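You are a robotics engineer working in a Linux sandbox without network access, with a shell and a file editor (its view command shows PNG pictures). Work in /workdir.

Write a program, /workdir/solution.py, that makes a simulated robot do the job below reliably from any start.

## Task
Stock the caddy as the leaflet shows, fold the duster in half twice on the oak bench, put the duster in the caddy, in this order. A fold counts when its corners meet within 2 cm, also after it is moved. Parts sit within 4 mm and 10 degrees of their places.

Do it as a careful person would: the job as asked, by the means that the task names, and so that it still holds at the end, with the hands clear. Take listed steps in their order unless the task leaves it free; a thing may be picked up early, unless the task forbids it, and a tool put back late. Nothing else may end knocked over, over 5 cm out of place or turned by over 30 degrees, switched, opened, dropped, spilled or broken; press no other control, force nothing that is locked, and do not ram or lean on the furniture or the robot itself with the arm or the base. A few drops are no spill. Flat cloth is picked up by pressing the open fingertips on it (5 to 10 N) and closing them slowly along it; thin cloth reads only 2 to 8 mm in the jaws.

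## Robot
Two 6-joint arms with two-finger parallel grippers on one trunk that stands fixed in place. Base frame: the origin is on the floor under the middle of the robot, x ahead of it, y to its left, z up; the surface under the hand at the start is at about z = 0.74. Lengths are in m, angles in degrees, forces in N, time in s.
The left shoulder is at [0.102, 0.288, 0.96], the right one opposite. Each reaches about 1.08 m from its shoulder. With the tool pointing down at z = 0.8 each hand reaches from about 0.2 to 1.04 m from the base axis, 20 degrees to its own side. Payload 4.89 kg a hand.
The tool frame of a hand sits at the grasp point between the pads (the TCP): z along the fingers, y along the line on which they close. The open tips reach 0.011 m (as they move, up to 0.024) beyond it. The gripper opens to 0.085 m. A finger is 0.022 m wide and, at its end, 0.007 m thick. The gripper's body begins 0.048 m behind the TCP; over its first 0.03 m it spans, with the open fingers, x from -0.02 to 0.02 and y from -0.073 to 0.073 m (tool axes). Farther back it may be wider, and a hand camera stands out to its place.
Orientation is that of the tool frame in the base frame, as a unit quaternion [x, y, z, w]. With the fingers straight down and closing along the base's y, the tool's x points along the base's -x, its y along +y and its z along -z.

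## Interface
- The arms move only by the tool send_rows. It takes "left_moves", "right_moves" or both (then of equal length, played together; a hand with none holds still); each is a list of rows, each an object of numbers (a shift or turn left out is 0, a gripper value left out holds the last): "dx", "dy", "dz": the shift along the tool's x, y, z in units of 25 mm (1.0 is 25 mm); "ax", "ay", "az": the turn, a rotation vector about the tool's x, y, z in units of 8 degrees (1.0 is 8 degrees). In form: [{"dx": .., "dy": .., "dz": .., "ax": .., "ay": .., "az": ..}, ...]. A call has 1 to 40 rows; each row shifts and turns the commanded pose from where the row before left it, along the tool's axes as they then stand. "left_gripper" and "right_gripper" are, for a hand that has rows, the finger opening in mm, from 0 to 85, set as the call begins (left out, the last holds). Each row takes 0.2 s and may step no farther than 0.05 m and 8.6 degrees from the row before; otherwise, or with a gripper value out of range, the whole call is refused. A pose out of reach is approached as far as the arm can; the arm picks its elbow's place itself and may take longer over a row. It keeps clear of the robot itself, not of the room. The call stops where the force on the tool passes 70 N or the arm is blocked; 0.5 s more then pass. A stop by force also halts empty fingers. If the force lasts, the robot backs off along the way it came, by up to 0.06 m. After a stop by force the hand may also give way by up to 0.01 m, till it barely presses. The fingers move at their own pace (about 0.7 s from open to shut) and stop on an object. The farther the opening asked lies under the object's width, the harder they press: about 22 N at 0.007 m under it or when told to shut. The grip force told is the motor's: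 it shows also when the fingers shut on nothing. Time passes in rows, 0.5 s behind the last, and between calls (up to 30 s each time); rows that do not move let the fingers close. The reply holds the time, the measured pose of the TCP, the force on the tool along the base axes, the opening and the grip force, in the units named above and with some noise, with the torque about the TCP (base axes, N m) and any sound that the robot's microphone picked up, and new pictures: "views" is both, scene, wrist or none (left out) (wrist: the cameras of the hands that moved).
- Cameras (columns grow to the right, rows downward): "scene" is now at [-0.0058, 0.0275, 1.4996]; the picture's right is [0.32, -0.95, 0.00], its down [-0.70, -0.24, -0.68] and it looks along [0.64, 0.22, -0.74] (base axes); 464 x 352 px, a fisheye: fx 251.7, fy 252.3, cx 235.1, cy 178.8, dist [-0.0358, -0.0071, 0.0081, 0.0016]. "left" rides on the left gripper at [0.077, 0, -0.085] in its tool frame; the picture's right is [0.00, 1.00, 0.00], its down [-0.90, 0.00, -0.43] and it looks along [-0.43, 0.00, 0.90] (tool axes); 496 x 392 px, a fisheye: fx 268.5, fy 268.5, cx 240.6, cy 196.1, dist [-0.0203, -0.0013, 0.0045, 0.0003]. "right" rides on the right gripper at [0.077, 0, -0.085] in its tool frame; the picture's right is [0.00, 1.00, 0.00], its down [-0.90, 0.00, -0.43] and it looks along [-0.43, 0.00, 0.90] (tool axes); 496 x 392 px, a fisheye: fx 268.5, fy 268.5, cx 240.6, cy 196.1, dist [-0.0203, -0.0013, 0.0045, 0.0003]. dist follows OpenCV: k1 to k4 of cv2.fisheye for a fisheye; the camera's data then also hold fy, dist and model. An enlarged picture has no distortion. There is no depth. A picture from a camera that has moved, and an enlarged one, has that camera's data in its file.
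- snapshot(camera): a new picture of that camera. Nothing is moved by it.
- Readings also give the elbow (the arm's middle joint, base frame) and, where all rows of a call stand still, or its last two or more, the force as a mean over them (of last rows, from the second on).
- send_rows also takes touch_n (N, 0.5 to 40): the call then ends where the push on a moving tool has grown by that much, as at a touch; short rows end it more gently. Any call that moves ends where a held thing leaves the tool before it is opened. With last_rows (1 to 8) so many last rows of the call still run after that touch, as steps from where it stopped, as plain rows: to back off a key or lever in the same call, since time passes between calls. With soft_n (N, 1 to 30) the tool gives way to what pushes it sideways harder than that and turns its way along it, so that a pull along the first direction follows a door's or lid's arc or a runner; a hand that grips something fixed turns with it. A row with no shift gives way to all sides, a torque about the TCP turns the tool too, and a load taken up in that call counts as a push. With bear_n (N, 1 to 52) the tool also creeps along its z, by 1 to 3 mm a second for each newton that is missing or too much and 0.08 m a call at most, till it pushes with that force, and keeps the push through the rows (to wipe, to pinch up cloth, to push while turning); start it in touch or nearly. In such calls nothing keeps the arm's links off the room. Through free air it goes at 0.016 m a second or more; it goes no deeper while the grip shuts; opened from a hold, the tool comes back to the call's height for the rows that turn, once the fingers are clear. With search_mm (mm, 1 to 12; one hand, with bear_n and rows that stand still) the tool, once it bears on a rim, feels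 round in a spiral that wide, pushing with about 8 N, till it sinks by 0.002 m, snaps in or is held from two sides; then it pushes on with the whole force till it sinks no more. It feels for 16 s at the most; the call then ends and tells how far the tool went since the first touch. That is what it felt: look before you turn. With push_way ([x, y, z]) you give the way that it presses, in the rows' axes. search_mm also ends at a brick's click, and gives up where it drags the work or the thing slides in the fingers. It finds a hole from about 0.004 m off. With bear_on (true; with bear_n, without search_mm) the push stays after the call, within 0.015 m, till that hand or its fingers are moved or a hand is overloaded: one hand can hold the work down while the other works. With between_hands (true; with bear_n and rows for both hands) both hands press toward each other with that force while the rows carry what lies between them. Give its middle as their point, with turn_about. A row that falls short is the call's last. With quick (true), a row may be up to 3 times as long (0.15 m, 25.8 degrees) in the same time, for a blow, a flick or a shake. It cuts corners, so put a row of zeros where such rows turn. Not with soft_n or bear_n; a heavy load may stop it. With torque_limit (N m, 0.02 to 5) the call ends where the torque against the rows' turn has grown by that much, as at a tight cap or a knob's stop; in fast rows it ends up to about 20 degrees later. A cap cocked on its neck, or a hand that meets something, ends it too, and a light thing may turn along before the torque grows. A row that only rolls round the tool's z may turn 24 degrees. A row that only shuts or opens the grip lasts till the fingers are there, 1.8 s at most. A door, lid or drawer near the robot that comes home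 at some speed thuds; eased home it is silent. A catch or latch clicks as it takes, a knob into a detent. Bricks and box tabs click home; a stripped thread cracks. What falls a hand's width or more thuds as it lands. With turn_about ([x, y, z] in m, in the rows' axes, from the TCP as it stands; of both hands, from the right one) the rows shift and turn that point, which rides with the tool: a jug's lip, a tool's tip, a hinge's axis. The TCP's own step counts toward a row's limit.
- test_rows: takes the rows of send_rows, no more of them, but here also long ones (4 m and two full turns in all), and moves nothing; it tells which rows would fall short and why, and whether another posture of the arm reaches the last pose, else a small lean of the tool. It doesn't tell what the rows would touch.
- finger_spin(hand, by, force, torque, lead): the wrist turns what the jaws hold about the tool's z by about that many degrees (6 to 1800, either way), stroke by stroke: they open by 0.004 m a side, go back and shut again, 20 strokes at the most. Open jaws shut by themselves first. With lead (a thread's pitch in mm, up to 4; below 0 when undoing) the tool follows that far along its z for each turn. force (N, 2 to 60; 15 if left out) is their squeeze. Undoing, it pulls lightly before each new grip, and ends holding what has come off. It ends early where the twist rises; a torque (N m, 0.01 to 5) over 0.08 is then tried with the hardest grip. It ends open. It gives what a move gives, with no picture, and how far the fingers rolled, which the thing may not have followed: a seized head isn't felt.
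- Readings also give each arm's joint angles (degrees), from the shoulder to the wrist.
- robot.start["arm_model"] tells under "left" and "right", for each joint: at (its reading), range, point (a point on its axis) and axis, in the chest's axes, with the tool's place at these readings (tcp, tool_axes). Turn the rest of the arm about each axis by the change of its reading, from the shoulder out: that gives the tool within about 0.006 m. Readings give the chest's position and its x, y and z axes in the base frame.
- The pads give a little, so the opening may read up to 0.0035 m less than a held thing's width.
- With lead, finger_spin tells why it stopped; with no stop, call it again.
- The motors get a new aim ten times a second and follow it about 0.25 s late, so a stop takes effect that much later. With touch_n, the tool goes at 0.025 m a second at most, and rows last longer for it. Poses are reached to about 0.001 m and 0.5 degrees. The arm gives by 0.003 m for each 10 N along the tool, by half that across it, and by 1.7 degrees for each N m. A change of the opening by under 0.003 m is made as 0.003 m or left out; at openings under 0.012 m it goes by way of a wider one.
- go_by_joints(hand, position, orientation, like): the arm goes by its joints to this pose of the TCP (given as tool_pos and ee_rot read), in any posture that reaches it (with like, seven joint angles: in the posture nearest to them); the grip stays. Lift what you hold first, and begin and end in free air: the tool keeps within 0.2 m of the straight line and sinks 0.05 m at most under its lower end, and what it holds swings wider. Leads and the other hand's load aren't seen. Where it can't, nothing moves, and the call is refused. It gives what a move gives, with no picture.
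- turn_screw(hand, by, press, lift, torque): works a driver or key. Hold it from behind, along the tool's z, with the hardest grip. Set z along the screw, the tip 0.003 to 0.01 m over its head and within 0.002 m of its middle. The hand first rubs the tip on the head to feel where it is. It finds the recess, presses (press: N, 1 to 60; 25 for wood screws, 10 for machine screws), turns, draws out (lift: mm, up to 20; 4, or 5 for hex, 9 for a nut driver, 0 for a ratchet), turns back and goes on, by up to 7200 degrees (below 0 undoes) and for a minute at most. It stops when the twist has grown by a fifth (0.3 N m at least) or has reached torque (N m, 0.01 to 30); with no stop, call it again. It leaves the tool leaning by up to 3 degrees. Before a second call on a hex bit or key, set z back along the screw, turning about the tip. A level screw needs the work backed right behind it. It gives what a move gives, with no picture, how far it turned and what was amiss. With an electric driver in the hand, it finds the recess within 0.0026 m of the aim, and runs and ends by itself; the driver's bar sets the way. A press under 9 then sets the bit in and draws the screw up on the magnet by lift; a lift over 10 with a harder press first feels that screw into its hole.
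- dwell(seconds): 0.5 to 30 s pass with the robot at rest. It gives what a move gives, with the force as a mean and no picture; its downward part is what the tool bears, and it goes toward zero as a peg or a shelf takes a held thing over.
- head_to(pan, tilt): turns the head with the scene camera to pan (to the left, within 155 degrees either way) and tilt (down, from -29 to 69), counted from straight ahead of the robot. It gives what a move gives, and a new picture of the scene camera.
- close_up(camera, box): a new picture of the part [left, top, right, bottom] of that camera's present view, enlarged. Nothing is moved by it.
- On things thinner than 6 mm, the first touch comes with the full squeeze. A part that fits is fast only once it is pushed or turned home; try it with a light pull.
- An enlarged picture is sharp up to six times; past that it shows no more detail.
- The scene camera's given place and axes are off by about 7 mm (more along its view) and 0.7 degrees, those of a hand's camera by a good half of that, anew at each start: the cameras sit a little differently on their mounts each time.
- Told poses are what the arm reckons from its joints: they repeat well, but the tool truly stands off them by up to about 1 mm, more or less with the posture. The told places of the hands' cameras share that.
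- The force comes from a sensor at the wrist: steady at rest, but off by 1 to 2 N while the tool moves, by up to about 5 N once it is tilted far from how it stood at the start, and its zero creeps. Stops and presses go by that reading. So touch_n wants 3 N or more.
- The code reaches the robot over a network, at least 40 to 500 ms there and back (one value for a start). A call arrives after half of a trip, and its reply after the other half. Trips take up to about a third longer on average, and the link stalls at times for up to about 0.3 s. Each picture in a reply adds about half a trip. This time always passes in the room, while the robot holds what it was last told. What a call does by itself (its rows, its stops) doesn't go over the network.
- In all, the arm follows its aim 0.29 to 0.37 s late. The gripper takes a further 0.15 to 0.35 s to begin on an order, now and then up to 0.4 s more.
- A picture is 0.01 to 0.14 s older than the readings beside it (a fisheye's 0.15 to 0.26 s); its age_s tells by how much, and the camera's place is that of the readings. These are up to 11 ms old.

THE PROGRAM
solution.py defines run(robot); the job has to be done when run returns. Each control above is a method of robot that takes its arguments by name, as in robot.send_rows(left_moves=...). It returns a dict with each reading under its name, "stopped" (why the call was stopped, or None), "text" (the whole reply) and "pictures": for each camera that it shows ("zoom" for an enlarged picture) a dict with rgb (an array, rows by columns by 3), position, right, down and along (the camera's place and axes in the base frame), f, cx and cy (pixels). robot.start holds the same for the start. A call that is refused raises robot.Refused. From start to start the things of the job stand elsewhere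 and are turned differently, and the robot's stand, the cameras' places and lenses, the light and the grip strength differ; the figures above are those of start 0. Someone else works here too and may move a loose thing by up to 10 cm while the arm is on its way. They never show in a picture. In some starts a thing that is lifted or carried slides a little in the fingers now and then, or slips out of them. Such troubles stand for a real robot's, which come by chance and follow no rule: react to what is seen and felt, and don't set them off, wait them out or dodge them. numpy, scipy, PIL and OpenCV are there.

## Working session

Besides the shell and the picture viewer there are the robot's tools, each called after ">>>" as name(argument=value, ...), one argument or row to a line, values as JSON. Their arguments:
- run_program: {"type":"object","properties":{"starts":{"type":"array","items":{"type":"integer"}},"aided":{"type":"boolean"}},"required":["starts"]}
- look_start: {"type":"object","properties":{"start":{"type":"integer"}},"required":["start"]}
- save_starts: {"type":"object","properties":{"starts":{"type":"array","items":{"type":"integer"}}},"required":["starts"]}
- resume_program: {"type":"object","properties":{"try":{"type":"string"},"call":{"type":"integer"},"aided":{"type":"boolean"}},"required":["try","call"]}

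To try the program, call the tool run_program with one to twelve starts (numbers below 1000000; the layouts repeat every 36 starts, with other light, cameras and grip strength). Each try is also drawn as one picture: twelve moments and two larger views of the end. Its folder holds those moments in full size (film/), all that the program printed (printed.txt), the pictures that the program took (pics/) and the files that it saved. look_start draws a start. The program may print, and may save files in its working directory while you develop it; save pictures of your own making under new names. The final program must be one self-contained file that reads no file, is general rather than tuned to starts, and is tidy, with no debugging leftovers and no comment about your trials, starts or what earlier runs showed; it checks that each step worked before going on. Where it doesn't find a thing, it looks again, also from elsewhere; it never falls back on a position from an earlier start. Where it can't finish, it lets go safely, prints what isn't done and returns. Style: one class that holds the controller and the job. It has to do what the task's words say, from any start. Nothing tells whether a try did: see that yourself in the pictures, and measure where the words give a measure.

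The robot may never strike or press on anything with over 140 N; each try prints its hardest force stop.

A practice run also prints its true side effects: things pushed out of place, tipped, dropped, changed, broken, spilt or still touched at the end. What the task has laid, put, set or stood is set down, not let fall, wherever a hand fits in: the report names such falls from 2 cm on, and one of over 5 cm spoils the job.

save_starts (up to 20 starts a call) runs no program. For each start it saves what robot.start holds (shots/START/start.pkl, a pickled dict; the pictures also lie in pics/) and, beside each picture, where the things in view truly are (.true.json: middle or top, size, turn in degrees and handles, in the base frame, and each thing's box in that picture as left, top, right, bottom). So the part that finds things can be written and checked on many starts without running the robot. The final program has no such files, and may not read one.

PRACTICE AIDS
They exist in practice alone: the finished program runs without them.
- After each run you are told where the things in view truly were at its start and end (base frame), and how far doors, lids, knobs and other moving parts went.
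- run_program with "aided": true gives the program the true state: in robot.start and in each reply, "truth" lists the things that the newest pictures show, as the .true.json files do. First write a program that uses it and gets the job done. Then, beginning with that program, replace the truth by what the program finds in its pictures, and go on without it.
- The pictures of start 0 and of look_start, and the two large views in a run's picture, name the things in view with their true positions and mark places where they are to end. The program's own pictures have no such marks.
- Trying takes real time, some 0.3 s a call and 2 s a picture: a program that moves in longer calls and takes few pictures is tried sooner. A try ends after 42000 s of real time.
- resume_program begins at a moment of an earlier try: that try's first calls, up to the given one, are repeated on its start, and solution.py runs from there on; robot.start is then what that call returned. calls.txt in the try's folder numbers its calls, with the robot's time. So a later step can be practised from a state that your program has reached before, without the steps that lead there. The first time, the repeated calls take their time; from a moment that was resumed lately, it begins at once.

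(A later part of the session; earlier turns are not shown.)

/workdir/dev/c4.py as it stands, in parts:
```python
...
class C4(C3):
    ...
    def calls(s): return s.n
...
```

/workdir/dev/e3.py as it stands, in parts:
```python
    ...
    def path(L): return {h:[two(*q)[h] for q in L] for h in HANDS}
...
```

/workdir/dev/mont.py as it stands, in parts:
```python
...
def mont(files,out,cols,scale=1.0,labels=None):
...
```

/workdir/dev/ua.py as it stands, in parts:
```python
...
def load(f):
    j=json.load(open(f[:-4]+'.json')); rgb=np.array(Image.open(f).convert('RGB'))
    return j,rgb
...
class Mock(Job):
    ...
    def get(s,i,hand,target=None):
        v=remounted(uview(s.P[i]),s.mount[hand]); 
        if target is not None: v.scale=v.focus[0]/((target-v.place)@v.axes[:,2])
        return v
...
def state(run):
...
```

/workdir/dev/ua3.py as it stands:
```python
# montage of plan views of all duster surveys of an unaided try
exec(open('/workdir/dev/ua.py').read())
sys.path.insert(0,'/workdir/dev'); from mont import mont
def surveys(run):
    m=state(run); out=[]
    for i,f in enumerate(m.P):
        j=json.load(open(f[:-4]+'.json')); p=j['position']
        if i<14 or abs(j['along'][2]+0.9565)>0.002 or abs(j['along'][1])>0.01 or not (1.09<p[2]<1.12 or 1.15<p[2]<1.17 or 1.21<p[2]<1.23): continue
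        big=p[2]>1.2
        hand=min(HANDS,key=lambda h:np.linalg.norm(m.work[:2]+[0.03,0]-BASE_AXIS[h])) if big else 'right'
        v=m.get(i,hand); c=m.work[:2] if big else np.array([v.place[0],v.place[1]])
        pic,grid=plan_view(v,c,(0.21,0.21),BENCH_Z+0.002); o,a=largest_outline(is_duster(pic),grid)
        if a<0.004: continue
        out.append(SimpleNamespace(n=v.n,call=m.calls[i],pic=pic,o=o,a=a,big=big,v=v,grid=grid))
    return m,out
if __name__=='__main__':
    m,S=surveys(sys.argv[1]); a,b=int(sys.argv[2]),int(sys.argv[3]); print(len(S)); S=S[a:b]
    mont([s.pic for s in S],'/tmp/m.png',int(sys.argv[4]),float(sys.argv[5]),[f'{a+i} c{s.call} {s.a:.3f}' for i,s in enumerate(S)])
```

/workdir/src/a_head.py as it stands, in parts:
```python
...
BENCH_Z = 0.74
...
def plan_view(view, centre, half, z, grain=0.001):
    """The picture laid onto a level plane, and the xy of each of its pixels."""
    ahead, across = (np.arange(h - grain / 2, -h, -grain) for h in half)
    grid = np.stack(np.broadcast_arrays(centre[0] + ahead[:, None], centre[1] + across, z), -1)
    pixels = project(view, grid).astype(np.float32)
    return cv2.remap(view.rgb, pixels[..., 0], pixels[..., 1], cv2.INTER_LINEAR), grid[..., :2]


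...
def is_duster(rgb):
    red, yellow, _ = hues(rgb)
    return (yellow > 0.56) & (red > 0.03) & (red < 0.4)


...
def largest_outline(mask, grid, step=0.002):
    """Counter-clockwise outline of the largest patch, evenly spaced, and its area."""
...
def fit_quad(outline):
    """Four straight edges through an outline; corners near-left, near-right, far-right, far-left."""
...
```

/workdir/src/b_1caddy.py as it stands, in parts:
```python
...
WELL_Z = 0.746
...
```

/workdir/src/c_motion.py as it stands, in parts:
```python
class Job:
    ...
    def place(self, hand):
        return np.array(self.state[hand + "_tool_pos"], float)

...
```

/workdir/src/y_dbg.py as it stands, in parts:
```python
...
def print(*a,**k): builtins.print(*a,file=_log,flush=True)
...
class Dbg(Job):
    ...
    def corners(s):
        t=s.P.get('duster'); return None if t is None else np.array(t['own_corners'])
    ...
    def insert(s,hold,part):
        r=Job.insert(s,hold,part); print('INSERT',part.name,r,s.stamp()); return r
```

```bash
cd /workdir; sed -n 120,200p src/a_head.py; cat dev/ua5.py; cat dev/ua4.py; cat dev/ua.py
```

```text
def is_board(rgb):
    red, yellow, _ = hues(rgb, 2)
    return (red < 0) & (yellow - red > 0.2)


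def largest_outline(mask, grid, step=0.002):
    """Counter-clockwise outline of the largest patch, evenly spaced, and its area."""
    mask = cv2.morphologyEx(mask.astype(np.uint8), cv2.MORPH_CLOSE, np.ones((3, 3)))
    patches = cv2.findContours(mask, cv2.RETR_EXTERNAL, cv2.CHAIN_APPROX_NONE)[0]
    patch = max(patches, key=cv2.contourArea, default=())
    if len(patch) < 20:
        return None, 0.0
    ring = grid[patch[:, 0, 1], patch[:, 0, 0]]
    area = np.sum(ring[:, 0] * np.roll(ring[:, 1], -1) - ring[:, 1] * np.roll(ring[:, 0], -1)) / 2
    ring = np.vstack([ring, ring[:1]])[::1 if area > 0 else -1]
    along = np.r_[0, np.cumsum(np.hypot(*np.diff(ring, axis=0).T))]
    stops = np.arange(0, along[-1], step)
    return np.c_[np.interp(stops, along, ring[:, 0]), np.interp(stops, along, ring[:, 1])], abs(area)


def fit_quad(outline):
    """Four straight edges through an outline; corners near-left, near-right, far-right, far-left."""
    turn = wrap(cv2.minAreaRect(np.float32(outline * 1000))[2], 0, 90)
    lines = []
    for normal in (direction(turn + a) for a in (180, 270, 0, 90)):
        tangent = np.array([-normal[1], normal[0]])
        u, v = outline @ tangent, outline @ normal
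        band = np.abs(u - (u.max() + u.min()) / 2) < 0.38 * np.ptp(u)
        edge = band & (v > v[band].mean())
        slope, offset = np.polyfit(u[edge], v[edge], 1)
        lines.append(np.r_[normal - slope * tangent, offset] / np.hypot(1, slope))
    lines = np.array(lines)
    corners = np.array([np.linalg.solve(lines[[i - 1, i], :2], lines[[i - 1, i], 2]) for i in range(4)])
    return SimpleNamespace(
        outline=outline,
        corners=corners,
        edges=np.hypot(*(np.roll(corners, -1, 0) - corners).T),
        stray=np.abs((outline @ lines[:, :2].T - lines[:, 2]).max(1)).max(),
        gaps=np.array([np.hypot(*(outline - c).T).min() for c in corners]))


def corner_of(outline, signs):
    """The corner of a squarely lying outline that points along signs of x and y, from the edges beside it."""
    points = outline * signs
    tip = points[points.sum(1).argmax()]
    beside = np.abs(tip - points - 0.015) < 0.01
    return np.array([points[beside[:, 1 - i], i].max(initial=tip[i] - 0.02) for i in (0, 1)]) * signs


def outline_tips(outline):
    """Convex bends of an outline, each rated by how much it looks like a corner of the cloth."""
    ring = gaussian_filter1d(outline, 1, axis=0, mode="wrap")
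    back, ahead = np.roll(ring, 12, 0) - ring, np.roll(ring, -12, 0) - ring
    bend = (heading(back.T) - heading(ahead.T)) % 360
    tips = []
    for i in np.nonzero((-bend == maximum_filter1d(-bend, 21, mode="wrap")) & (bend < 160))[0]:
        arms, waviness = [], 0.0
        for way in (-1, 1):
            arm = ring[(i + way * np.arange(3, 26)) % len(ring)]
            _, spread, axes = np.linalg.svd(arm - arm.mean(0))
            arms.append(axes[0] * np.sign(axes[0] @ (arm[-1] - arm[0])))
            waviness += spread[1] / np.sqrt(len(arm))
        angle = np.degrees(np.arccos(np.clip(arms[0] @ arms[1], -1, 1)))
        inward = unit(ring[(i + np.arange(-15, 16)) % len(ring)].mean(0) - ring[i])
        merit = -max(0, angle - 100) / 25 - max(0, 80 - angle) / 80 - min(waviness, 0.006) / 0.004
        tips.append(SimpleNamespace(index=i, place=ring[i], inward=inward, bend=bend[i], merit=merit))
    return tips


def outside(polygon, point):
    """Distance of a point from a polygon, negative inside."""
    return -cv2.pointPolygonTest(np.float32(polygon * 1000), tuple(map(float, point * 1000)), True) / 1000
import sys; A=sys.argv[1:]; sys.argv=sys.argv[:1]; __name__='x'
exec(open('/workdir/dev/ua3.py').read())
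import pickle
ALL={}
for run in A:
    m,S=surveys(run); out=''; ALL[run]=[]
    for a in S:
        ALL[run].append(dict(big=a.big,a=a.a,o=a.o,call=a.call,work=m.work))
        if not a.big: out+='' if out.endswith('|') else ' |'; continue
        if a.a<0.07: out+='.' if out[-1:]=='.' else ' .'; continue
        sh=fit_quad(a.o); c=sh.corners
        sk=(wrap(heading(c[3]-c[0])-heading(c[1]-c[0])-90)+wrap(heading(c[2]-c[1])-heading(c[1]-c[0])-90))/2
        near,right,far,left=DUSTER-sh.edges
        why=''.join(k for k,b in (('n',near>=0.008),('f',far>=0.017),('l',max(left,right)>=0.052),('a',abs(left-right)>=0.025),('s',sh.stray>=0.013),('g',sh.gaps[:2].max()>=0.0135),('G',sh.gaps[2:].max()>=0.0135)) if b)
        out+=' %.1f%s%s'%(sk,'F' if min(left,right)>0.015 else '',why and '('+why+')')
    print(run[-3:],out)
pickle.dump(ALL,open('/tmp/all.pkl','wb'))
import sys; A=sys.argv[1:]; sys.argv=sys.argv[:1]; __name__='x'
exec(open('/workdir/dev/ua3.py').read())
import pickle
R=[]
for run in A:
    m,S=surveys(run)
    for a,b in zip(S,S[1:]):
        if a.big and a.a>0.07 and not b.big:
            pic,grid=plan_view(b.v,m.work[:2]-[0.024,0],(0.124,0.2025),BENCH_Z+0.003); o,ar=largest_outline(is_duster(pic),grid)
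            sh,st=fit_quad(a.o),fit_quad(o); c=sh.corners
            ang=lambda u:heading(u)
            skew=wrap(ang(c[3]-c[0])-ang(c[1]-c[0])-90), wrap(ang(c[2]-c[1])-ang(c[1]-c[0])-90)
            mis=np.abs(st.edges-[DUSTER,DUSTER/2]*2).max(); ok=not(mis>0.0085 or st.stray>0.0095 or st.gaps.max()>0.0105)
            I=lambda v:np.round(np.array(v)*1000).astype(int)
            print(run[-3:],b.call,'OK ' if ok else 'BAD','sheet',I(sh.edges),'s',I(sh.stray),I(sh.gaps),'yaw %.0f skew %.1f %.1f'%(wrap(ang(c[0]-c[1])-90),*skew),'| strip',I(st.edges),'s',I(st.stray),I(st.gaps))
            R.append(dict(run=run,call=b.call,call0=a.call,ok=ok,sheet=sh,strip=st,pa=a.pic,pb=pic,work=m.work))
pickle.dump(R,open('/tmp/ff.pkl','wb'))
# helpers for the pictures of unaided runs
import sys,glob,json,os
sys.path.insert(0,'/workdir')
from solution import *
from PIL import Image
def load(f):
    j=json.load(open(f[:-4]+'.json')); rgb=np.array(Image.open(f).convert('RGB'))
    return j,rgb
def pics(run): return sorted(glob.glob(f'/workdir/runs/{run}/pics/*_zoom.png'),key=lambda f:int(os.path.basename(f).split('_')[0]))
def uview(f):
    j,rgb=load(f)
    return SimpleNamespace(rgb=rgb,dist=None,place=np.array(j['position']),axes=Rotation.from_matrix(np.c_[j['right'],j['down'],j['along']]).as_matrix(),focus=np.array([j['f']]*2),centre=np.array([j['cx'],j['cy']]),n=int(os.path.basename(f).split('_')[0]))
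class Mock(Job):
    """take_bearings replayed on the saved pictures"""
    def __init__(s,run):
        s.P=pics(run); s.i=0; s.mount={h:np.zeros(6) for h in HANDS}; s.caddy=None; s.edge=0.35; s.work=None; s.seen={}
    def get(s,i,hand,target=None):
        v=remounted(uview(s.P[i]),s.mount[hand]); 
        if target is not None: v.scale=v.focus[0]/((target-v.place)@v.axes[:,2])
        return v
    def look(s,hand,target,*a,**k):
        s.i+=1; return s.get(s.i-1,hand,target)
def state(run):
    import pickle
    f=f'/workdir/runs/{run}/state.pkl'
    m=Mock(run)
    if os.path.exists(f): vars(m).update(pickle.load(open(f,'rb')))
    else:
        m.take_bearings(); pickle.dump({k:getattr(m,k) for k in ('mount','caddy','edge','work','board')},open(f,'wb'))
    m.calls=[int(l.split()[0]) for l in open(f'/workdir/runs/{run}/calls.txt') if 'close_up' in l]
    return m
```

```bash
cd /workdir; cat src/c_motion.py src/d_1bearings.py; ls runs | tail -30
```

```text
class Job:
    """The controller of the two arms and their cameras, and the job that it does."""

    def __init__(self, robot):
        self.robot = robot
        self.state = robot.start
        self.lens = {hand: robot.start["pictures"][hand] for hand in HANDS}
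        self.mount = {hand: np.zeros(6) for hand in HANDS}
        self.dice = np.random.default_rng(0)
        self.edge = 0.35        # x of the bench's front edge, once it is seen
        self.work = None        # middle of the free stretch of bench between caddy and board
        self.caddy = None
        self.board = None
        self.heap = None
        self.span = None        # between the two hands that hold an end of the duster
        self.seen = {}

    # ---------------------------------------------------------------- moving

    def call(self, control, **arguments):
        reply = getattr(self.robot, control)(**arguments)
        if "left_tool_pos" in reply:
            self.state = reply
        return reply

    def place(self, hand):
        return np.array(self.state[hand + "_tool_pos"], float)

    def turn(self, hand):
        return Rotation.from_quat(self.state[hand + "_ee_rot"])

    def opening(self, hand):
        return self.state[hand + "_grip_width"]

    def pose(self, hand):
        """The hand's pose, with the yaw counted as far as the wrist has really turned."""
        joints = self.state[hand + "_joint angles"]
        return pose(self.place(hand), *attitude(self.turn(hand), (joints[6] - joints[0]) * SIDE[hand]))

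    def raised(self, hand, z=TRAVEL_Z):
        now = self.pose(hand)
        return pose(at(now, z), now[3], now[4:] * (now[2] > z - 0.03)) if now[2] < z else now

    def easy_yaw(self, hand, place, yaw, span=180.0):
        """Of the equivalent yaws, the one nearest the middle of the wrist's range."""
        return wrap(yaw, heading(place[:2] - BASE_AXIS[hand]) + 12 * SIDE[hand], span)

    def rows(self, legs, step, swing):
        """Rows that lead through legs, a list of {hand: pose}."""
        aim = {hand: self.pose(hand) for hand in legs[0]}
        rows = {hand: [] for hand in aim}
        for leg in legs:
            ways = {hand: leg[hand] - aim[hand] for hand in aim}
            count = max(max(np.linalg.norm(way[:3]) / step, (abs(way[3]) + np.hypot(*way[4:])) / swing)
                        for way in ways.values())
            count = max(1, int(np.ceil(count - 1e-6)))
            for hand, way in ways.items():
                for _ in range(count):
                    back = rotation(aim[hand]).inv()
                    aim[hand] = aim[hand] + way / count
                    shift = back.apply(way[:3] / count) / 0.025
                    twist = (back * rotation(aim[hand])).as_rotvec(degrees=True) / 8
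                    rows[hand].append(dict(zip(("dx", "dy", "dz", "ax", "ay", "az"), map(float, [*shift, *twist]))))
        return rows

    def follow(self, legs, step=0.045, swing=8.4, grip=None, rest=0, **options):
        """Move the hands through legs; tells whether they got there."""
        rows = {hand: part + [{"dx": 0.0}] * rest for hand, part in self.rows(legs, step, swing).items()}
        for first in range(0, len(rows[next(iter(rows))]), 40):
            moves = {hand + "_moves": part[first:first + 40] for hand, part in rows.items()}
            if grip is not None:
                moves.update({hand + "_gripper": float(grip) for hand in rows})
            if self.call("send_rows", **moves, **options)["stopped"]:
                return False
        return all(np.linalg.norm(self.place(hand) - q[:3]) < 0.006 for hand, q in legs[-1].items())

    def move(self, hand, *poses, **options):
        return self.follow([{hand: q} for q in poses], **options)

    def wait(self, hands, rows=2, **options):
        return self.follow([{hand: self.pose(hand) for hand in hands}], rest=rows - 1, **options)

    def reachable(self, legs):
        rows = self.rows(legs, 0.2, 45)
        try:
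            reply = self.call("test_rows", **{hand + "_moves": part for hand, part in rows.items()})
        except self.robot.Refused:
            return False
        return "hand would fall short" not in reply["text"]

    def route(self, hand, goal, height=TRAVEL_Z):
        """Poses that lead up, across and down to a goal, and keep back from the leaflet on the way."""
        start, end = self.raised(hand, height), shifted(goal, dz=max(0.0, height - goal[2]))
        far = self.edge + 0.29 if abs(end[1] - start[1]) > 0.15 else np.inf
        return [start, *[shifted(q, (far - q[0], 0)) for q in (start, end) if q[0] > far], end, goal]

    def park(self, *hands, grip=None):
        """Take hands up and out to their own sides."""
        for hand in hands:
            goal = pose([0.42, 0.55 * SIDE[hand], BENCH_Z + 0.28])
            if np.linalg.norm(self.place(hand) - goal[:3]) > 0.02:
                self.move(hand, *self.route(hand, goal), grip=grip)
            if np.linalg.norm(self.place(hand) - goal[:3]) > 0.08:
                self.untangle(hand, goal)

    def untangle(self, hand, goal):
        """Bring an arm that straight moves leave stuck back to the posture that it began in."""
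        try:
            self.call("go_by_joints", hand=hand, like=list(self.robot.start[hand + "_joint angles"]),
                      position=goal[:3].tolist(), orientation=rotation(goal).as_quat().tolist())
        except self.robot.Refused:
            raise Trouble(f"the {hand} arm is stuck") from None

    # ---------------------------------------------------------------- seeing

    def view(self, hand, picture):
        """A picture with its camera, put right by what is known of the camera's mount."""
        return remounted(SimpleNamespace(
            rgb=picture["rgb"], dist=picture.get("dist"), place=np.array(picture["position"]),
            axes=Rotation.from_matrix(np.c_[picture["right"], picture["down"], picture["along"]]).as_matrix(),
            focus=np.array([picture["f"], picture.get("fy", picture["f"])]),
            centre=np.array([picture["cx"], picture["cy"]])), self.mount[hand])

    def enlarge(self, hand, target, half):
        """An enlarged picture from a hand's camera that takes in a box about the target."""
        turn = self.turn(hand)
        right, down, along = (turn.as_matrix() @ CAMERA_AXES).T
        whole = self.view(hand, dict(self.lens[hand], position=self.place(hand) + turn.apply(CAMERA_PLACE),
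                                     right=right, down=down, along=along))
        pixels = project(whole, target + (np.indices((3, 3, 3)).reshape(3, -1).T - 1) * half)
        size = np.array(whole.rgb.shape[1::-1])
        low = np.clip(pixels.min(0), 0, size - 40)
        high = np.clip(pixels.max(0), low + 40, size)
        reply = self.call("close_up", camera=hand, box=[int(v) for v in (*low, *high)])
        view = self.view(hand, reply["pictures"]["zoom"])
        view.scale = view.focus[0] / ((target - view.place) @ view.axes[:, 2])
        return view

    def look(self, hand, target, half, distance, slant=(0, 0), yaw=0.0, grip=0):
        """Bring the hand's camera that far over the target, slanting toward +x and +y, and take a picture."""
        goal = pose(target, yaw, slant + 8.5 * direction(yaw))
        goal[:3] -= rotation(goal).apply(CAMERA_PLACE + distance * unit([-0.15, 0, 1]))
        self.park(OTHER[hand])
        self.move(hand, *self.route(hand, goal), grip=grip, rest=2)
        return self.enlarge(hand, target, half)

    def nearer_hand(self, place):
        return min(HANDS, key=lambda hand: np.linalg.norm(place[:2] - BASE_AXIS[hand]))

    # ---------------------------------------------------------------- taking one's bearings

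    def find_caddy(self, grip=0):
        """Look where the caddy was, and then elsewhere; gives the view that shows it."""
        places = [((0.58, -0.25), 0.26, 0.58), ((0.55, 0.0), 0.26, 0.58), ((0.5, -0.45), 0.26, 0.58)]
        if self.caddy is not None:
            places.insert(0, (self.caddy[:2], 0.16, 0.42))
        for centre, half, distance in places:
            view = self.look("right", at(centre, CADDY_Z), (half, half * 1.2, 0.02), distance, (-20, 0), grip=grip)
            frame, score = match_caddy(view, np.array(centre), (half + 0.12, half + 0.16))
            if score > 0.37:
                self.caddy = frame
                return view
        raise Trouble("the caddy is not to be seen")

    def calibrate(self, hand):
        """Find how the hand's camera sits on its mount, from several views of the empty holes."""
        self.mount[hand] = np.zeros(6)
        toward = heading(placed(self.caddy, HOLES[1]) - BASE_AXIS[hand])
        slant = -direction(toward) * (12 if hand == "right" else 33)
        guess, sights = np.r_[np.zeros(6), self.caddy], []
        doubt = np.array([0.004, 0.004, 0.007, 0.007, 0.007, 0.007, 0.02, 0.02, 5])

        def misfit(p):
            holes = placed(p[6:], HOLES)
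            off = [(project(remounted(view, p[:6]), at(holes[i], HOLE_Z)) - pixel) / view.scale
                   for view, i, pixel in sights]
            return np.r_[np.ravel(off) / 0.0002, (p - np.r_[np.zeros(6), self.caddy]) / doubt]

        for distance, yaw in ((0.4, 0), (0.22, 0), (0.29, 65), (0.29, -85)):
            row = at(placed(guess[6:], HOLES.mean(0)), HOLE_Z)
            view = self.look(hand, row, (0.04, 0.115, 0), distance, slant, yaw)
            better = remounted(view, guess[:6])
            for i, hole in enumerate(placed(guess[6:], HOLES)):
                found = fit_hole(better, hole, HOLE_RADII[i])
                if found is not None:
                    sights.append((view, i, project(better, at(found, HOLE_Z))))
            fit = least_squares(misfit, guess, x_scale=doubt, loss="soft_l1", f_scale=2)
            guess = fit.x
        if len(sights) < 11 or np.std(fit.fun[:-9]) > 3:
            return False
        self.mount[hand], self.caddy = guess[:6], guess[6:]
        return True

    def map_bench(self):
        """Find the bench's front edge, the board, the duster and the free stretch in between."""
        centre = self.caddy[:2] + [-0.02, 0.4]
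        views = [self.look("left", at(centre, BENCH_Z), (0.22, 0.34, 0), 0.56, slant) for slant in ((-16, 0), (0, 0))]
        if self.work is None:       # later on, a straight hem of the duster might pass for the edge
            self.edge = front_edge(views, centre - [0.16, 0.06])
        picture, grid = plan_view(views[1], centre, (0.26, 0.4), BENCH_Z + 0.009, 0.002)
        self.heap = largest_outline(is_duster(picture), grid)[0]
        board, area = largest_outline(is_board(picture), grid)
        self.board = cv2.boxPoints(cv2.minAreaRect(np.float32(board * 1000))) / 1000 if area > 0.01 else None
        right = rectangle(self.caddy, CADDY)[:, 1].max()
        left = right + 0.46 if self.board is None else self.board[:, 1].min()
        self.work = np.array([self.edge + 0.168, (left + right) / 2, BENCH_Z])

    def take_bearings(self):
        for hand in ("right", "left"):
            for attempt in range(3):
                if self.caddy is None or attempt:
                    self.find_caddy()
                if self.calibrate(hand):
                    break
        self.map_bench()
073_start283
073_start284
073_start285
073_start286
073_start287
074_start288
074_start289
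074_start290
074_start291
074_start292
074_start293
074_start294
074_start295
074_start296
074_start297
074_start298
074_start322
075_start291
076_start299
076_start300
076_start301
076_start302
076_start303
076_start304
076_start305
076_start306
076_start307
076_start308
076_start309
076_start310
```

```bash
cd /workdir; time python dev/ua5.py 076_start299 076_start300 076_start301 076_start302 076_start303 076_start304 076_start305 076_start306 076_start307 076_start308 076_start309 076_start310; for s in 299 300 301 302 303 304 305 306 307 308 309 310; do echo == $s; cat runs/076_start$s/printed.txt | cut -c1-100 | uniq -c; tail -1 runs/076_start$s/calls.txt | cut -c1-60; done
```

```text
299  .... 3.5F(nfsG) 3.2(nf) 0.6(nfsG) 0.3F(ls) 1.0F | ........... -9.6(flasg) -2.0F(l) 1.4F(g) 2.2F(flasg) -0.7(sG) 0.7F(g) ... -1.4F(fasg) 0.2(sgG) 0.8F | .... 5.1F(nls) -1.4F(a) 0.8F |
300  ... -1.7(nfsG) 0.9 |
301  ... 1.8F(nfsG) 1.9(nf) -1.2(a) 0.3 | ................... 0.2F(lG) 2.0(sg) -0.5F(sg) -1.5F(sg) .
302  ..... -0.7(nf) -1.1F | .... -0.6(nf) 0.0F(a) 1.5F | ... 2.3F(s) -1.0(sG) 2.2F | ......... 1.1 | ............ -0.1F(nf) 1.0(nf) -1.1(nf) -1.2(a) 0.4(as) 1.9F | ..... 1.7F(nflsg) . -4.8(fasgG) -0.5F(a) -1.2F | ......... 15.7(flasgG) -0.4 | .... 3.8F(nflas) 2.8(nf) -0.9 | ...... 2.7F | ... -1.1(nf) 1.6(nf) 1.8F |
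303  ... -5.3(nfas) -0.8 |
304  .... 1.0(nflas) 6.6F(nfl) 0.2F(nf) 1.2(nf) -0.3F |
305  ... -3.8F(fsg) -0.7F | ..... 0.0F(nfs) .. 0.5(la) -0.2F(s) -0.4(sG) 1.6F |
306  ... -1.1F |
307  ... -2.1(fasg) 0.4(nf) 0.0F(l) -0.0F(l) 0.1 |
308  .... 0.5F | ...... 2.8F(fsg) -1.5F(f) | .... 4.8F(fsg) -1.1(nf) -1.0F(l) 1.2F(g) -0.0 | ... 5.0(fasg) -0.7(sgG) 0.6F | ......... 0.6F | ......... 0.3F(la) 0.0F(g) -1.0F(la) -1.5F(l) -0.2(nf) 0.1(sg) .. -1.0F(g) 0.4F(sG) 0.1F(la) 1.1(nf) -0.3(sG) 0.1F |
309  ... 0.9(f) -0.2 | ..... 4.5(flasg) -2.3F | ... 0.5F(fls) -1.8F | .... 0.1F(nfl) -0.7F(nf) 1.0F(nf) -1.4F(nfls) . 3.0(fsG) -1.3F |
310  ... -0.4F |
== 299
      1 Folding anew: the end of the duster was not caught cleanly.
      1 Folding anew: the duster does not lie neatly in the caddy.
      1 Done: the caddy is stocked, and the duster lies in it, folded twice.
1639 3666.6 s send_rows
== 300
      1 Done: the caddy is stocked, and the duster lies in it, folded twice.
624 1001.4 s send_rows
== 301
      1 Folding anew: the end of the duster was not caught cleanly.
      1 Not done: folding the duster and putting it in the caddy (the duster would not lie open).
1753 3446.9 s send_rows
== 302
      6 Folding anew: the first fold is not neat.
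      2 Folding anew: a corner has curled up.
      2 Folding anew: the first fold is not neat.
      1 Not done: folding the duster and putting it in the caddy (the duster could not be folded and put awa
2699 5854.9 s send_rows
== 303
      1 Done: the caddy is stocked, and the duster lies in it, folded twice.
643 1177.7 s send_rows
== 304
      1 Done: the caddy is stocked, and the duster lies in it, folded twice.
730 1252.3 s send_rows
== 305
      1 Folding anew: the first fold is not neat.
      1 Done: the caddy is stocked, and the duster lies in it, folded twice.
909 1690.6 s send_rows
== 306
      1 Done: the caddy is stocked, and the duster lies in it, folded twice.
536 1101.8 s send_rows
== 307
      1 Done: the caddy is stocked, and the duster lies in it, folded twice.
602 1133.0 s send_rows
== 308
      1 Folding anew: the first fold is not neat.
      1 Folding anew: the end of the duster was not caught cleanly.
      2 Folding anew: the first fold is not neat.
      1 Folding anew: the end of the duster was not caught cleanly.
      1 Done: the caddy is stocked, and the duster lies in it, folded twice.
2044 4309.5 s send_rows
== 309
      1 Folding anew: the duster does not lie neatly in the caddy.
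      2 Folding anew: the first fold is not neat.
      1 Done: the caddy is stocked, and the duster lies in it, folded twice.
1262 2769.8 s send_rows
== 310
      1 Done: the caddy is stocked, and the duster lies in it, folded twice.
613 1188.8 s send_rows
real	0m9.711s
user	0m8.802s
sys	0m1.254s
```

```bash
cd /workdir; time python dev/ua4.py 076_start299 076_start300 076_start301 076_start302 076_start303 076_start304 076_start305 076_start306 076_start307 076_start308 076_start309 076_start310 074_start288 074_start289 074_start290 074_start291 074_start293 074_start294 074_start295 074_start296 074_start297 074_start298 074_start322
```

```text
299 643 OK  sheet [317 269 309 286] s 8 [8 6 4 3] yaw 1 skew 0.1 1.9 | strip [320 160 311 158] s 6 [7 5 2 1]
299 1220 OK  sheet [313 283 316 285] s 5 [7 4 1 4] yaw -1 skew 1.1 0.5 | strip [317 158 315 158] s 5 [5 5 2 1]
299 1539 OK  sheet [311 281 315 286] s 6 [8 2 4 3] yaw -1 skew 1.2 0.4 | strip [317 156 313 158] s 5 [6 2 1 1]
300 526 OK  sheet [311 313 318 316] s 5 [3 5 6 5] yaw 1 skew 1.5 0.2 | strip [320 159 317 160] s 4 [5 4 1 1]
301 786 OK  sheet [315 302 315 319] s 11 [ 3  7  1 12] yaw 0 skew 0.3 0.3 | strip [318 158 316 158] s 5 [3 5 1 1]
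302 561 BAD sheet [315 279 315 289] s 9 [5 6 6 4] yaw -1 skew -1.1 -1.1 | strip [329 160 313 147] s 11 [ 6 12  0  1]
302 736 BAD sheet [319 284 305 280] s 13 [6 5 2 2] yaw -4 skew 0.1 2.9 | strip [338 145 279 168] s 37 [ 9 21  3  5]
302 864 BAD sheet [317 288 308 280] s 6 [6 6 3 4] yaw -4 skew 1.3 3.1 | strip [343 143 289 166] s 30 [ 8 17  7  7]
302 1143 BAD sheet [319 306 302 306] s 6 [5 6 1 4] yaw -1 skew -0.5 2.6 | strip [323 157 318 158] s 9 [ 5 12  5  1]
302 1564 BAD sheet [316 284 311 279] s 9 [9 8 3 1] yaw -2 skew 1.5 2.4 | strip [328 152 314 159] s 12 [ 6 13  1  3]
302 1802 BAD sheet [317 280 314 268] s 6 [7 7 5 1] yaw -2 skew -1.5 -0.8 | strip [327 138 320 163] s 13 [18  4  3  8]
302 2083 OK  sheet [312 306 317 311] s 7 [4 8 6 9] yaw -4 skew -0.0 -0.8 | strip [322 158 312 157] s 5 [3 6 2 1]
302 2297 OK  sheet [317 312 310 310] s 10 [ 5  9 13  9] yaw -4 skew -1.5 -0.3 | strip [321 157 316 157] s 7 [6 6 1 3]
302 2509 BAD sheet [316 288 301 269] s 10 [12  7  1  6] yaw -7 skew 1.2 4.2 | strip [334 157 309 159] s 15 [ 8 18  2  2]
302 2692 BAD sheet [312 288 312 279] s 7 [ 3  6 11  2] yaw -2 skew 1.8 1.9 | strip [332 157 314 158] s 14 [ 6 19  3  2]
303 536 OK  sheet [314 316 311 313] s 6 [5 5 5 4] yaw -0 skew -1.1 -0.5 | strip [316 158 316 160] s 6 [5 5 1 1]
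304 627 OK  sheet [312 266 317 269] s 5 [4 4 1 1] yaw -0 skew 0.3 -0.8 | strip [317 158 317 159] s 5 [2 5 1 3]
305 487 BAD sheet [313 275 313 290] s 10 [8 3 3 3] yaw 1 skew -0.7 -0.7 | strip [323 157 314 161] s 9 [11  4  1  2]
305 795 OK  sheet [315 284 309 278] s 5 [5 7 1 0] yaw -1 skew 1.0 2.1 | strip [320 158 314 159] s 7 [9 7 1 1]
306 435 OK  sheet [318 286 303 285] s 12 [8 5 1 8] yaw 2 skew -2.6 0.3 | strip [322 159 312 160] s 7 [ 7 10  1  1]
307 504 OK  sheet [313 304 314 306] s 10 [4 6 1 9] yaw -2 skew 0.2 -0.0 | strip [319 158 316 160] s 4 [3 4 1 1]
308 486 BAD sheet [318 265 311 276] s 8 [ 5  5  2 12] yaw 2 skew -0.3 1.3 | strip [325 160 316 153] s 11 [13  8  0  4]
308 726 OK  sheet [317 263 297 279] s 9 [8 8 4 3] yaw 3 skew -3.6 0.7 | strip [317 157 309 159] s 8 [ 9 10  1  1]
308 952 OK  sheet [314 312 317 318] s 8 [ 5  7  3 11] yaw -4 skew 0.3 -0.3 | strip [323 156 317 159] s 8 [6 9 1 0]
308 1105 BAD sheet [317 272 310 282] s 11 [12  4  8  1] yaw 9 skew -0.1 1.3 | strip [324 143 310 153] s 12 [14 10  1  2]
308 1370 OK  sheet [311 264 318 276] s 9 [5 4 5 3] yaw 3 skew 1.2 -0.1 | strip [317 156 314 160] s 5 [6 4 3 1]
308 1944 BAD sheet [312 283 313 286] s 9 [11  5  2  1] yaw 0 skew 0.1 0.1 | strip [320 157 314 160] s 9 [11  6  1  2]
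309 477 OK  sheet [317 315 314 315] s 6 [3 5 6 8] yaw 3 skew -0.4 0.0 | strip [317 158 318 162] s 4 [4 2 2 0]
309 790 BAD sheet [311 274 303 287] s 7 [5 1 3 2] yaw 5 skew -3.1 -1.4 | strip [322 150 306 162] s 9 [6 9 3 2]
309 904 BAD sheet [309 280 312 284] s 6 [7 5 3 1] yaw 0 skew -1.5 -2.1 | strip [325 155 312 160] s 6 [9 5 1 0]
309 1163 OK  sheet [312 281 310 280] s 7 [6 3 1 1] yaw 1 skew -1.5 -1.2 | strip [322 157 314 159] s 6 [9 5 3 3]
310 493 OK  sheet [316 286 313 286] s 6 [4 3 1 4] yaw 1 skew -0.6 -0.1 | strip [316 157 315 162] s 4 [5 3 1 2]
288 510 BAD sheet [312 278 312 287] s 7 [6 2 3 3] yaw 1 skew -1.2 -1.1 | strip [324 157 313 160] s 7 [4 8 0 1]
288 668 BAD sheet [311 277 315 286] s 7 [3 3 7 0] yaw 1 skew 1.7 1.0 | strip [323 157 320 161] s 11 [ 6 12  5  1]
288 840 OK  sheet [313 274 310 285] s 16 [11  4  0  2] yaw 0 skew 0.8 1.5 | strip [321 152 310 160] s 6 [7 6 4 2]
289 535 OK  sheet [316 312 318 322] s 11 [ 7  3 12  6] yaw 3 skew 0.2 -0.1 | strip [320 159 319 161] s 3 [5 4 1 2]
290 545 OK  sheet [317 286 316 288] s 13 [0 4 3 4] yaw 3 skew 0.6 0.8 | strip [318 158 320 160] s 3 [1 4 1 2]
290 704 BAD sheet [317 276 306 289] s 8 [7 6 6 1] yaw 4 skew -2.7 -0.5 | strip [328 157 314 158] s 7 [8 8 3 4]
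290 901 BAD sheet [320 312 299 318] s 7 [11  9  6  1] yaw 12 skew -5.4 -1.6 | strip [324 157 315 162] s 9 [ 6 10  1  1]
290 1213 OK  sheet [313 282 313 282] s 6 [4 1 0 4] yaw 1 skew -0.7 -0.8 | strip [317 156 318 160] s 5 [2 3 1 1]
291 767 BAD sheet [316 290 303 272] s 9 [ 2 11  2  2] yaw -3 skew 1.8 4.4 | strip [329 160 313 136] s 12 [ 7 17  2  0]
291 900 BAD sheet [312 310 306 308] s 8 [ 6  5  7 10] yaw -1 skew 0.6 1.7 | strip [324 157 311 159] s 6 [8 5 1 3]
291 1045 OK  sheet [312 316 312 300] s 9 [2 4 9 9] yaw -3 skew -0.9 -0.6 | strip [322 156 313 160] s 5 [3 4 3 1]
293 579 OK  sheet [314 284 315 284] s 11 [6 5 1 6] yaw 2 skew 0.2 -0.1 | strip [317 157 316 161] s 5 [6 5 1 1]
294 692 OK  sheet [311 280 309 282] s 5 [6 5 1 2] yaw 0 skew 0.9 1.5 | strip [318 156 311 158] s 5 [6 6 1 1]
295 476 BAD sheet [313 309 315 316] s 6 [5 2 4 1] yaw 3 skew -0.3 -0.8 | strip [155 247 160 248] s 3 [1 0 1 4]
296 527 OK  sheet [313 316 313 307] s 10 [ 7 10 10  2] yaw -0 skew -0.2 -0.1 | strip [312 155 315 157] s 5 [6 7 1 2]
297 524 OK  sheet [316 267 312 275] s 11 [ 5  4 10  1] yaw 1 skew -0.8 0.2 | strip [318 158 315 160] s 5 [5 5 1 2]
298 535 BAD sheet [312 308 308 314] s 8 [5 5 5 7] yaw 5 skew -0.9 -0.3 | strip [330 156 316 161] s 12 [ 9 12  4  3]
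298 618 OK  sheet [308 308 317 316] s 8 [6 6 4 8] yaw 4 skew 1.4 -0.1 | strip [323 159 315 159] s 5 [6 6 1 1]
322 527 OK  sheet [316 289 317 272] s 6 [8 3 2 5] yaw -2 skew 0.9 0.8 | strip [320 159 318 160] s 7 [10  3  0  1]
real	0m14.228s
user	0m13.368s
sys	0m1.216s
```

```bash
cd /workdir; cat dev/ua3.py; cat dev/ua2.py; ls dev; ls runs/076_start302 | head; grep -c close_up runs/076_start302/calls.txt; sed -n 2180,2200p runs/076_start302/calls.txt | cut -c1-200
```

```text
# montage of plan views of all duster surveys of an unaided try
exec(open('/workdir/dev/ua.py').read())
sys.path.insert(0,'/workdir/dev'); from mont import mont
def surveys(run):
    m=state(run); out=[]
    for i,f in enumerate(m.P):
        j=json.load(open(f[:-4]+'.json')); p=j['position']
        if i<14 or abs(j['along'][2]+0.9565)>0.002 or abs(j['along'][1])>0.01 or not (1.09<p[2]<1.12 or 1.15<p[2]<1.17 or 1.21<p[2]<1.23): continue
        big=p[2]>1.2
        hand=min(HANDS,key=lambda h:np.linalg.norm(m.work[:2]+[0.03,0]-BASE_AXIS[h])) if big else 'right'
        v=m.get(i,hand); c=m.work[:2] if big else np.array([v.place[0],v.place[1]])
        pic,grid=plan_view(v,c,(0.21,0.21),BENCH_Z+0.002); o,a=largest_outline(is_duster(pic),grid)
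        if a<0.004: continue
        out.append(SimpleNamespace(n=v.n,call=m.calls[i],pic=pic,o=o,a=a,big=big,v=v,grid=grid))
    return m,out
if __name__=='__main__':
    m,S=surveys(sys.argv[1]); a,b=int(sys.argv[2]),int(sys.argv[3]); print(len(S)); S=S[a:b]
    mont([s.pic for s in S],'/tmp/m.png',int(sys.argv[4]),float(sys.argv[5]),[f'{a+i} c{s.call} {s.a:.3f}' for i,s in enumerate(S)])
exec(open('/workdir/dev/ua.py').read())
import pickle
def relief(pic,mask):
    light=np.log(pic[...,:2].mean(-1)+8.0).astype(np.float32); m=cv2.erode(mask.astype(np.uint8),np.ones((9,9))).astype(np.float32)
    def b(s): return cv2.GaussianBlur(light*m,(0,0),s)/(cv2.GaussianBlur(m,(0,0),s)+1e-6)
    return (b(2)-b(10))*(cv2.erode(mask.astype(np.uint8),np.ones((15,15)))>0)
def pieces(run):
    m=state(run); out=[]
    for i,f in enumerate(m.P):
        j=json.load(open(f[:-4]+'.json')); z=j['position'][2]
        if i<14 or abs(j['along'][2]+0.9565)>0.002 or abs(j['along'][1])>0.01 or not (1.09<z<1.12 or 1.15<z<1.17): continue
        v=m.get(i,'right'); lift=0.01 if abs(v.place[1]-m.caddy[1])<0.02 else 0.003
        c=np.array([v.place[0]+0.06,v.place[1]]); pic,grid=plan_view(v,c,(0.2,0.2),BENCH_Z+lift); mask=is_duster(pic)
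        o,a=largest_outline(mask,grid)
        if a<0.015: continue
        mask=np.zeros(mask.shape,np.uint8); cv2.fillPoly(mask,[np.int32((grid[0,0]-o)[:,::-1]*1000)],1)
        out.append(SimpleNamespace(n=v.n,call=m.calls[i],q=fit_quad(o),area=a,pic=pic,mask=mask,lift=lift,r=relief(pic,mask)))
    return out
if __name__=='__main__':
  for run in sys.argv[1:]:
    print(run)
    for p in pieces(run): print('  ',p.n,'c',p.call,'W' if p.lift>0.005 else ' ',np.round(p.q.edges*1000).astype(int),'stray %.1f'%(p.q.stray*1000),np.round(p.q.gaps*1000).astype(int),'rel %.3f %.4f'%(-p.r.min(),p.r[p.mask>0].std()))
base.py
brief.py
c1.py
c2.py
c3.py
c4.py
cc.py
cl.py
col.py
cs.py
e1.py
e10.py
e11.py
e12.py
e13.py
e14.py
e15.py
e2.py
e3.py
e4.py
e5.py
e6.py
e7.py
e8.py
e9.py
e_cloth_064.txt
e_cloth_b1.txt
e_cloth_classic.txt
e_cloth_mfold2.txt
e_cloth_s.txt
e_cloth_turnstow.txt
ed.py
ev.py
f1.py
first.py
fl.py
g.py
h.py
k.py
k2.py
lay.py
lg.sh
lib.py
m1.py
mk.sh
mk2.sh
mkres.py
mkres2.py
mock.py
mont.py
o.png
p.py
pol.py
sheet.py
show.py
solution_074.py
solution_076.py
src_073
summ.py
summ2.py
t1.py
t2.py
t3.py
t4.py
ua.py
ua2.py
ua3.py
ua4.py
ua5.py
v.py
w.py
well.py
calls.txt
film
film.png
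pics
printed.txt
solution.py
state.pkl
310
2180 4645.9 s send_rows
2181 4648.0 s send_rows
2182 4650.4 s send_rows
2183 4651.5 s send_rows
2184 4654.4 s send_rows
2185 4656.2 s send_rows
2186 4657.1 s send_rows
2187 4660.0 s send_rows
2188 4664.4 s send_rows
2189 4666.1 s send_rows
2190 4667.8 s send_rows
2191 4669.8 s send_rows
2192 4674.1 s send_rows
2193 4678.0 s send_rows
2194 4678.1 s close_up
2195 4678.3 s test_rows
2196 4683.4 s send_rows
2197 4684.8 s send_rows
2198 4686.5 s send_rows
2199 4688.4 s send_rows
2200 4694.5 s send_rows
```

```bash
cd /workdir; cat > dev/ua6.py <<'EOF'
# side views of the packet's corners in unaided runs
import sys; A=sys.argv[1:]; sys.argv=sys.argv[:1]; __name__='x'
exec(open('/workdir/dev/ua.py').read())
sys.path.insert(0,'/workdir/dev'); from mont import mont
ims,labs=[],[]
for run in A:
    m=state(run); prev=None
    for i,f in enumerate(m.P):
        j=json.load(open(f[:-4]+'.json'))
        if i>14 and j['along'][1]<-0.8 and j['position'][2]<0.9:
            v=m.get(i,'left'); pv=m.get(i-1,'right')
            well=abs(pv.place[1]-m.caddy[1])<0.03
            floor=WELL_Z if well else BENCH_Z
            pic,grid=plan_view(pv,np.array([pv.place[0]+0.06,pv.place[1]]),(0.115,0.115) if well else (0.15,0.15),BENCH_Z+(0.01 if well else 0.003))
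            q=fit_quad(largest_outline(is_duster(pic),grid)[0]); corner=q.corners[1]
            pic,grid=plan_view(v,corner+[0.01,-0.02],(0.022,0.06),floor); o,a=largest_outline(is_duster(pic),grid)
            sh=o[:,1].min(); h=(v.place[2]-floor)*(corner[1]-sh)/(v.place[1]-sh)
            print(run[-3:],m.calls[i],'well ' if well else 'bench','h %.1f'%(h*1000),np.round(q.edges*1000).astype(int),'stray %.1f'%(q.stray*1000),np.round(q.gaps*1000).astype(int))
            ims.append(cv2.resize(v.rgb,(300,260))); labs.append(f'{run[-3:]} c{m.calls[i]} {"W" if well else "B"} {h*1000:.0f}')
mont(ims,'/tmp/m.png',6,0.8,labs)
EOF
python dev/ua6.py 076_start299 076_start300 076_start301 076_start302 076_start303 076_start304 076_start305 076_start306 076_start307 076_start308 076_start309 076_start310
```

```text
299 700 bench h 7.5 [159 164 158 160] stray 3.3 [1 3 2 1]
299 1285 bench h 9.8 [157 161 161 161] stray 2.6 [1 1 1 2]
299 1597 bench h 13.5 [163 160 159 162] stray 4.4 [3 5 1 3]
299 1635 well  h 11.1 [160 133 161 136] stray 2.1 [1 0 1 2]
300 582 bench h 12.4 [157 163 162 161] stray 2.1 [0 0 2 3]
300 620 well  h 13.3 [158 140 160 136] stray 2.1 [0 0 2 2]
301 858 bench h 12.2 [172 163 165 173] stray 14.1 [15  0  1  5]
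302 2146 bench h 19.2 [159 161 160 157] stray 3.2 [2 5 3 2]
302 2353 bench h 21.3 [161 163 158 159] stray 3.3 [0 4 3 3]
303 594 bench h 9.4 [158 164 160 162] stray 2.9 [1 3 2 2]
303 639 well  h 10.8 [158 139 159 137] stray 1.9 [1 1 1 2]
304 687 bench h 3.2 [160 158 162 161] stray 2.6 [2 1 4 2]
304 726 well  h 8.9 [161 139 160 140] stray 1.7 [1 0 3 2]
305 860 bench h 15.4 [159 161 158 162] stray 2.4 [1 1 2 4]
305 905 well  h 7.2 [158 127 162 131] stray 2.3 [0 0 2 3]
306 494 bench h 6.7 [158 162 161 160] stray 1.7 [1 3 3 2]
306 532 well  h 8.3 [159 136 160 140] stray 2.5 [1 0 3 2]
307 560 bench h 11.0 [163 163 159 159] stray 3.3 [0 3 3 3]
307 598 well  h 10.2 [163 138 159 138] stray 2.1 [1 0 3 2]
308 2002 bench h 9.9 [163 160 157 161] stray 2.6 [2 1 2 2]
308 2040 well  h 10.4 [161 139 159 142] stray 1.7 [0 1 2 1]
309 539 bench h 13.6 [159 161 160 159] stray 1.9 [1 3 2 1]
309 1220 bench h 16.0 [156 159 164 159] stray 3.9 [3 1 5 3]
309 1258 well  h 16.2 [155 139 163 135] stray 1.9 [0 0 3 3]
310 557 bench h 9.1 [160 163 160 164] stray 3.0 [3 2 2 3]
310 609 well  h 9.2 [159 134 160 137] stray 1.9 [0 1 3 2]
```

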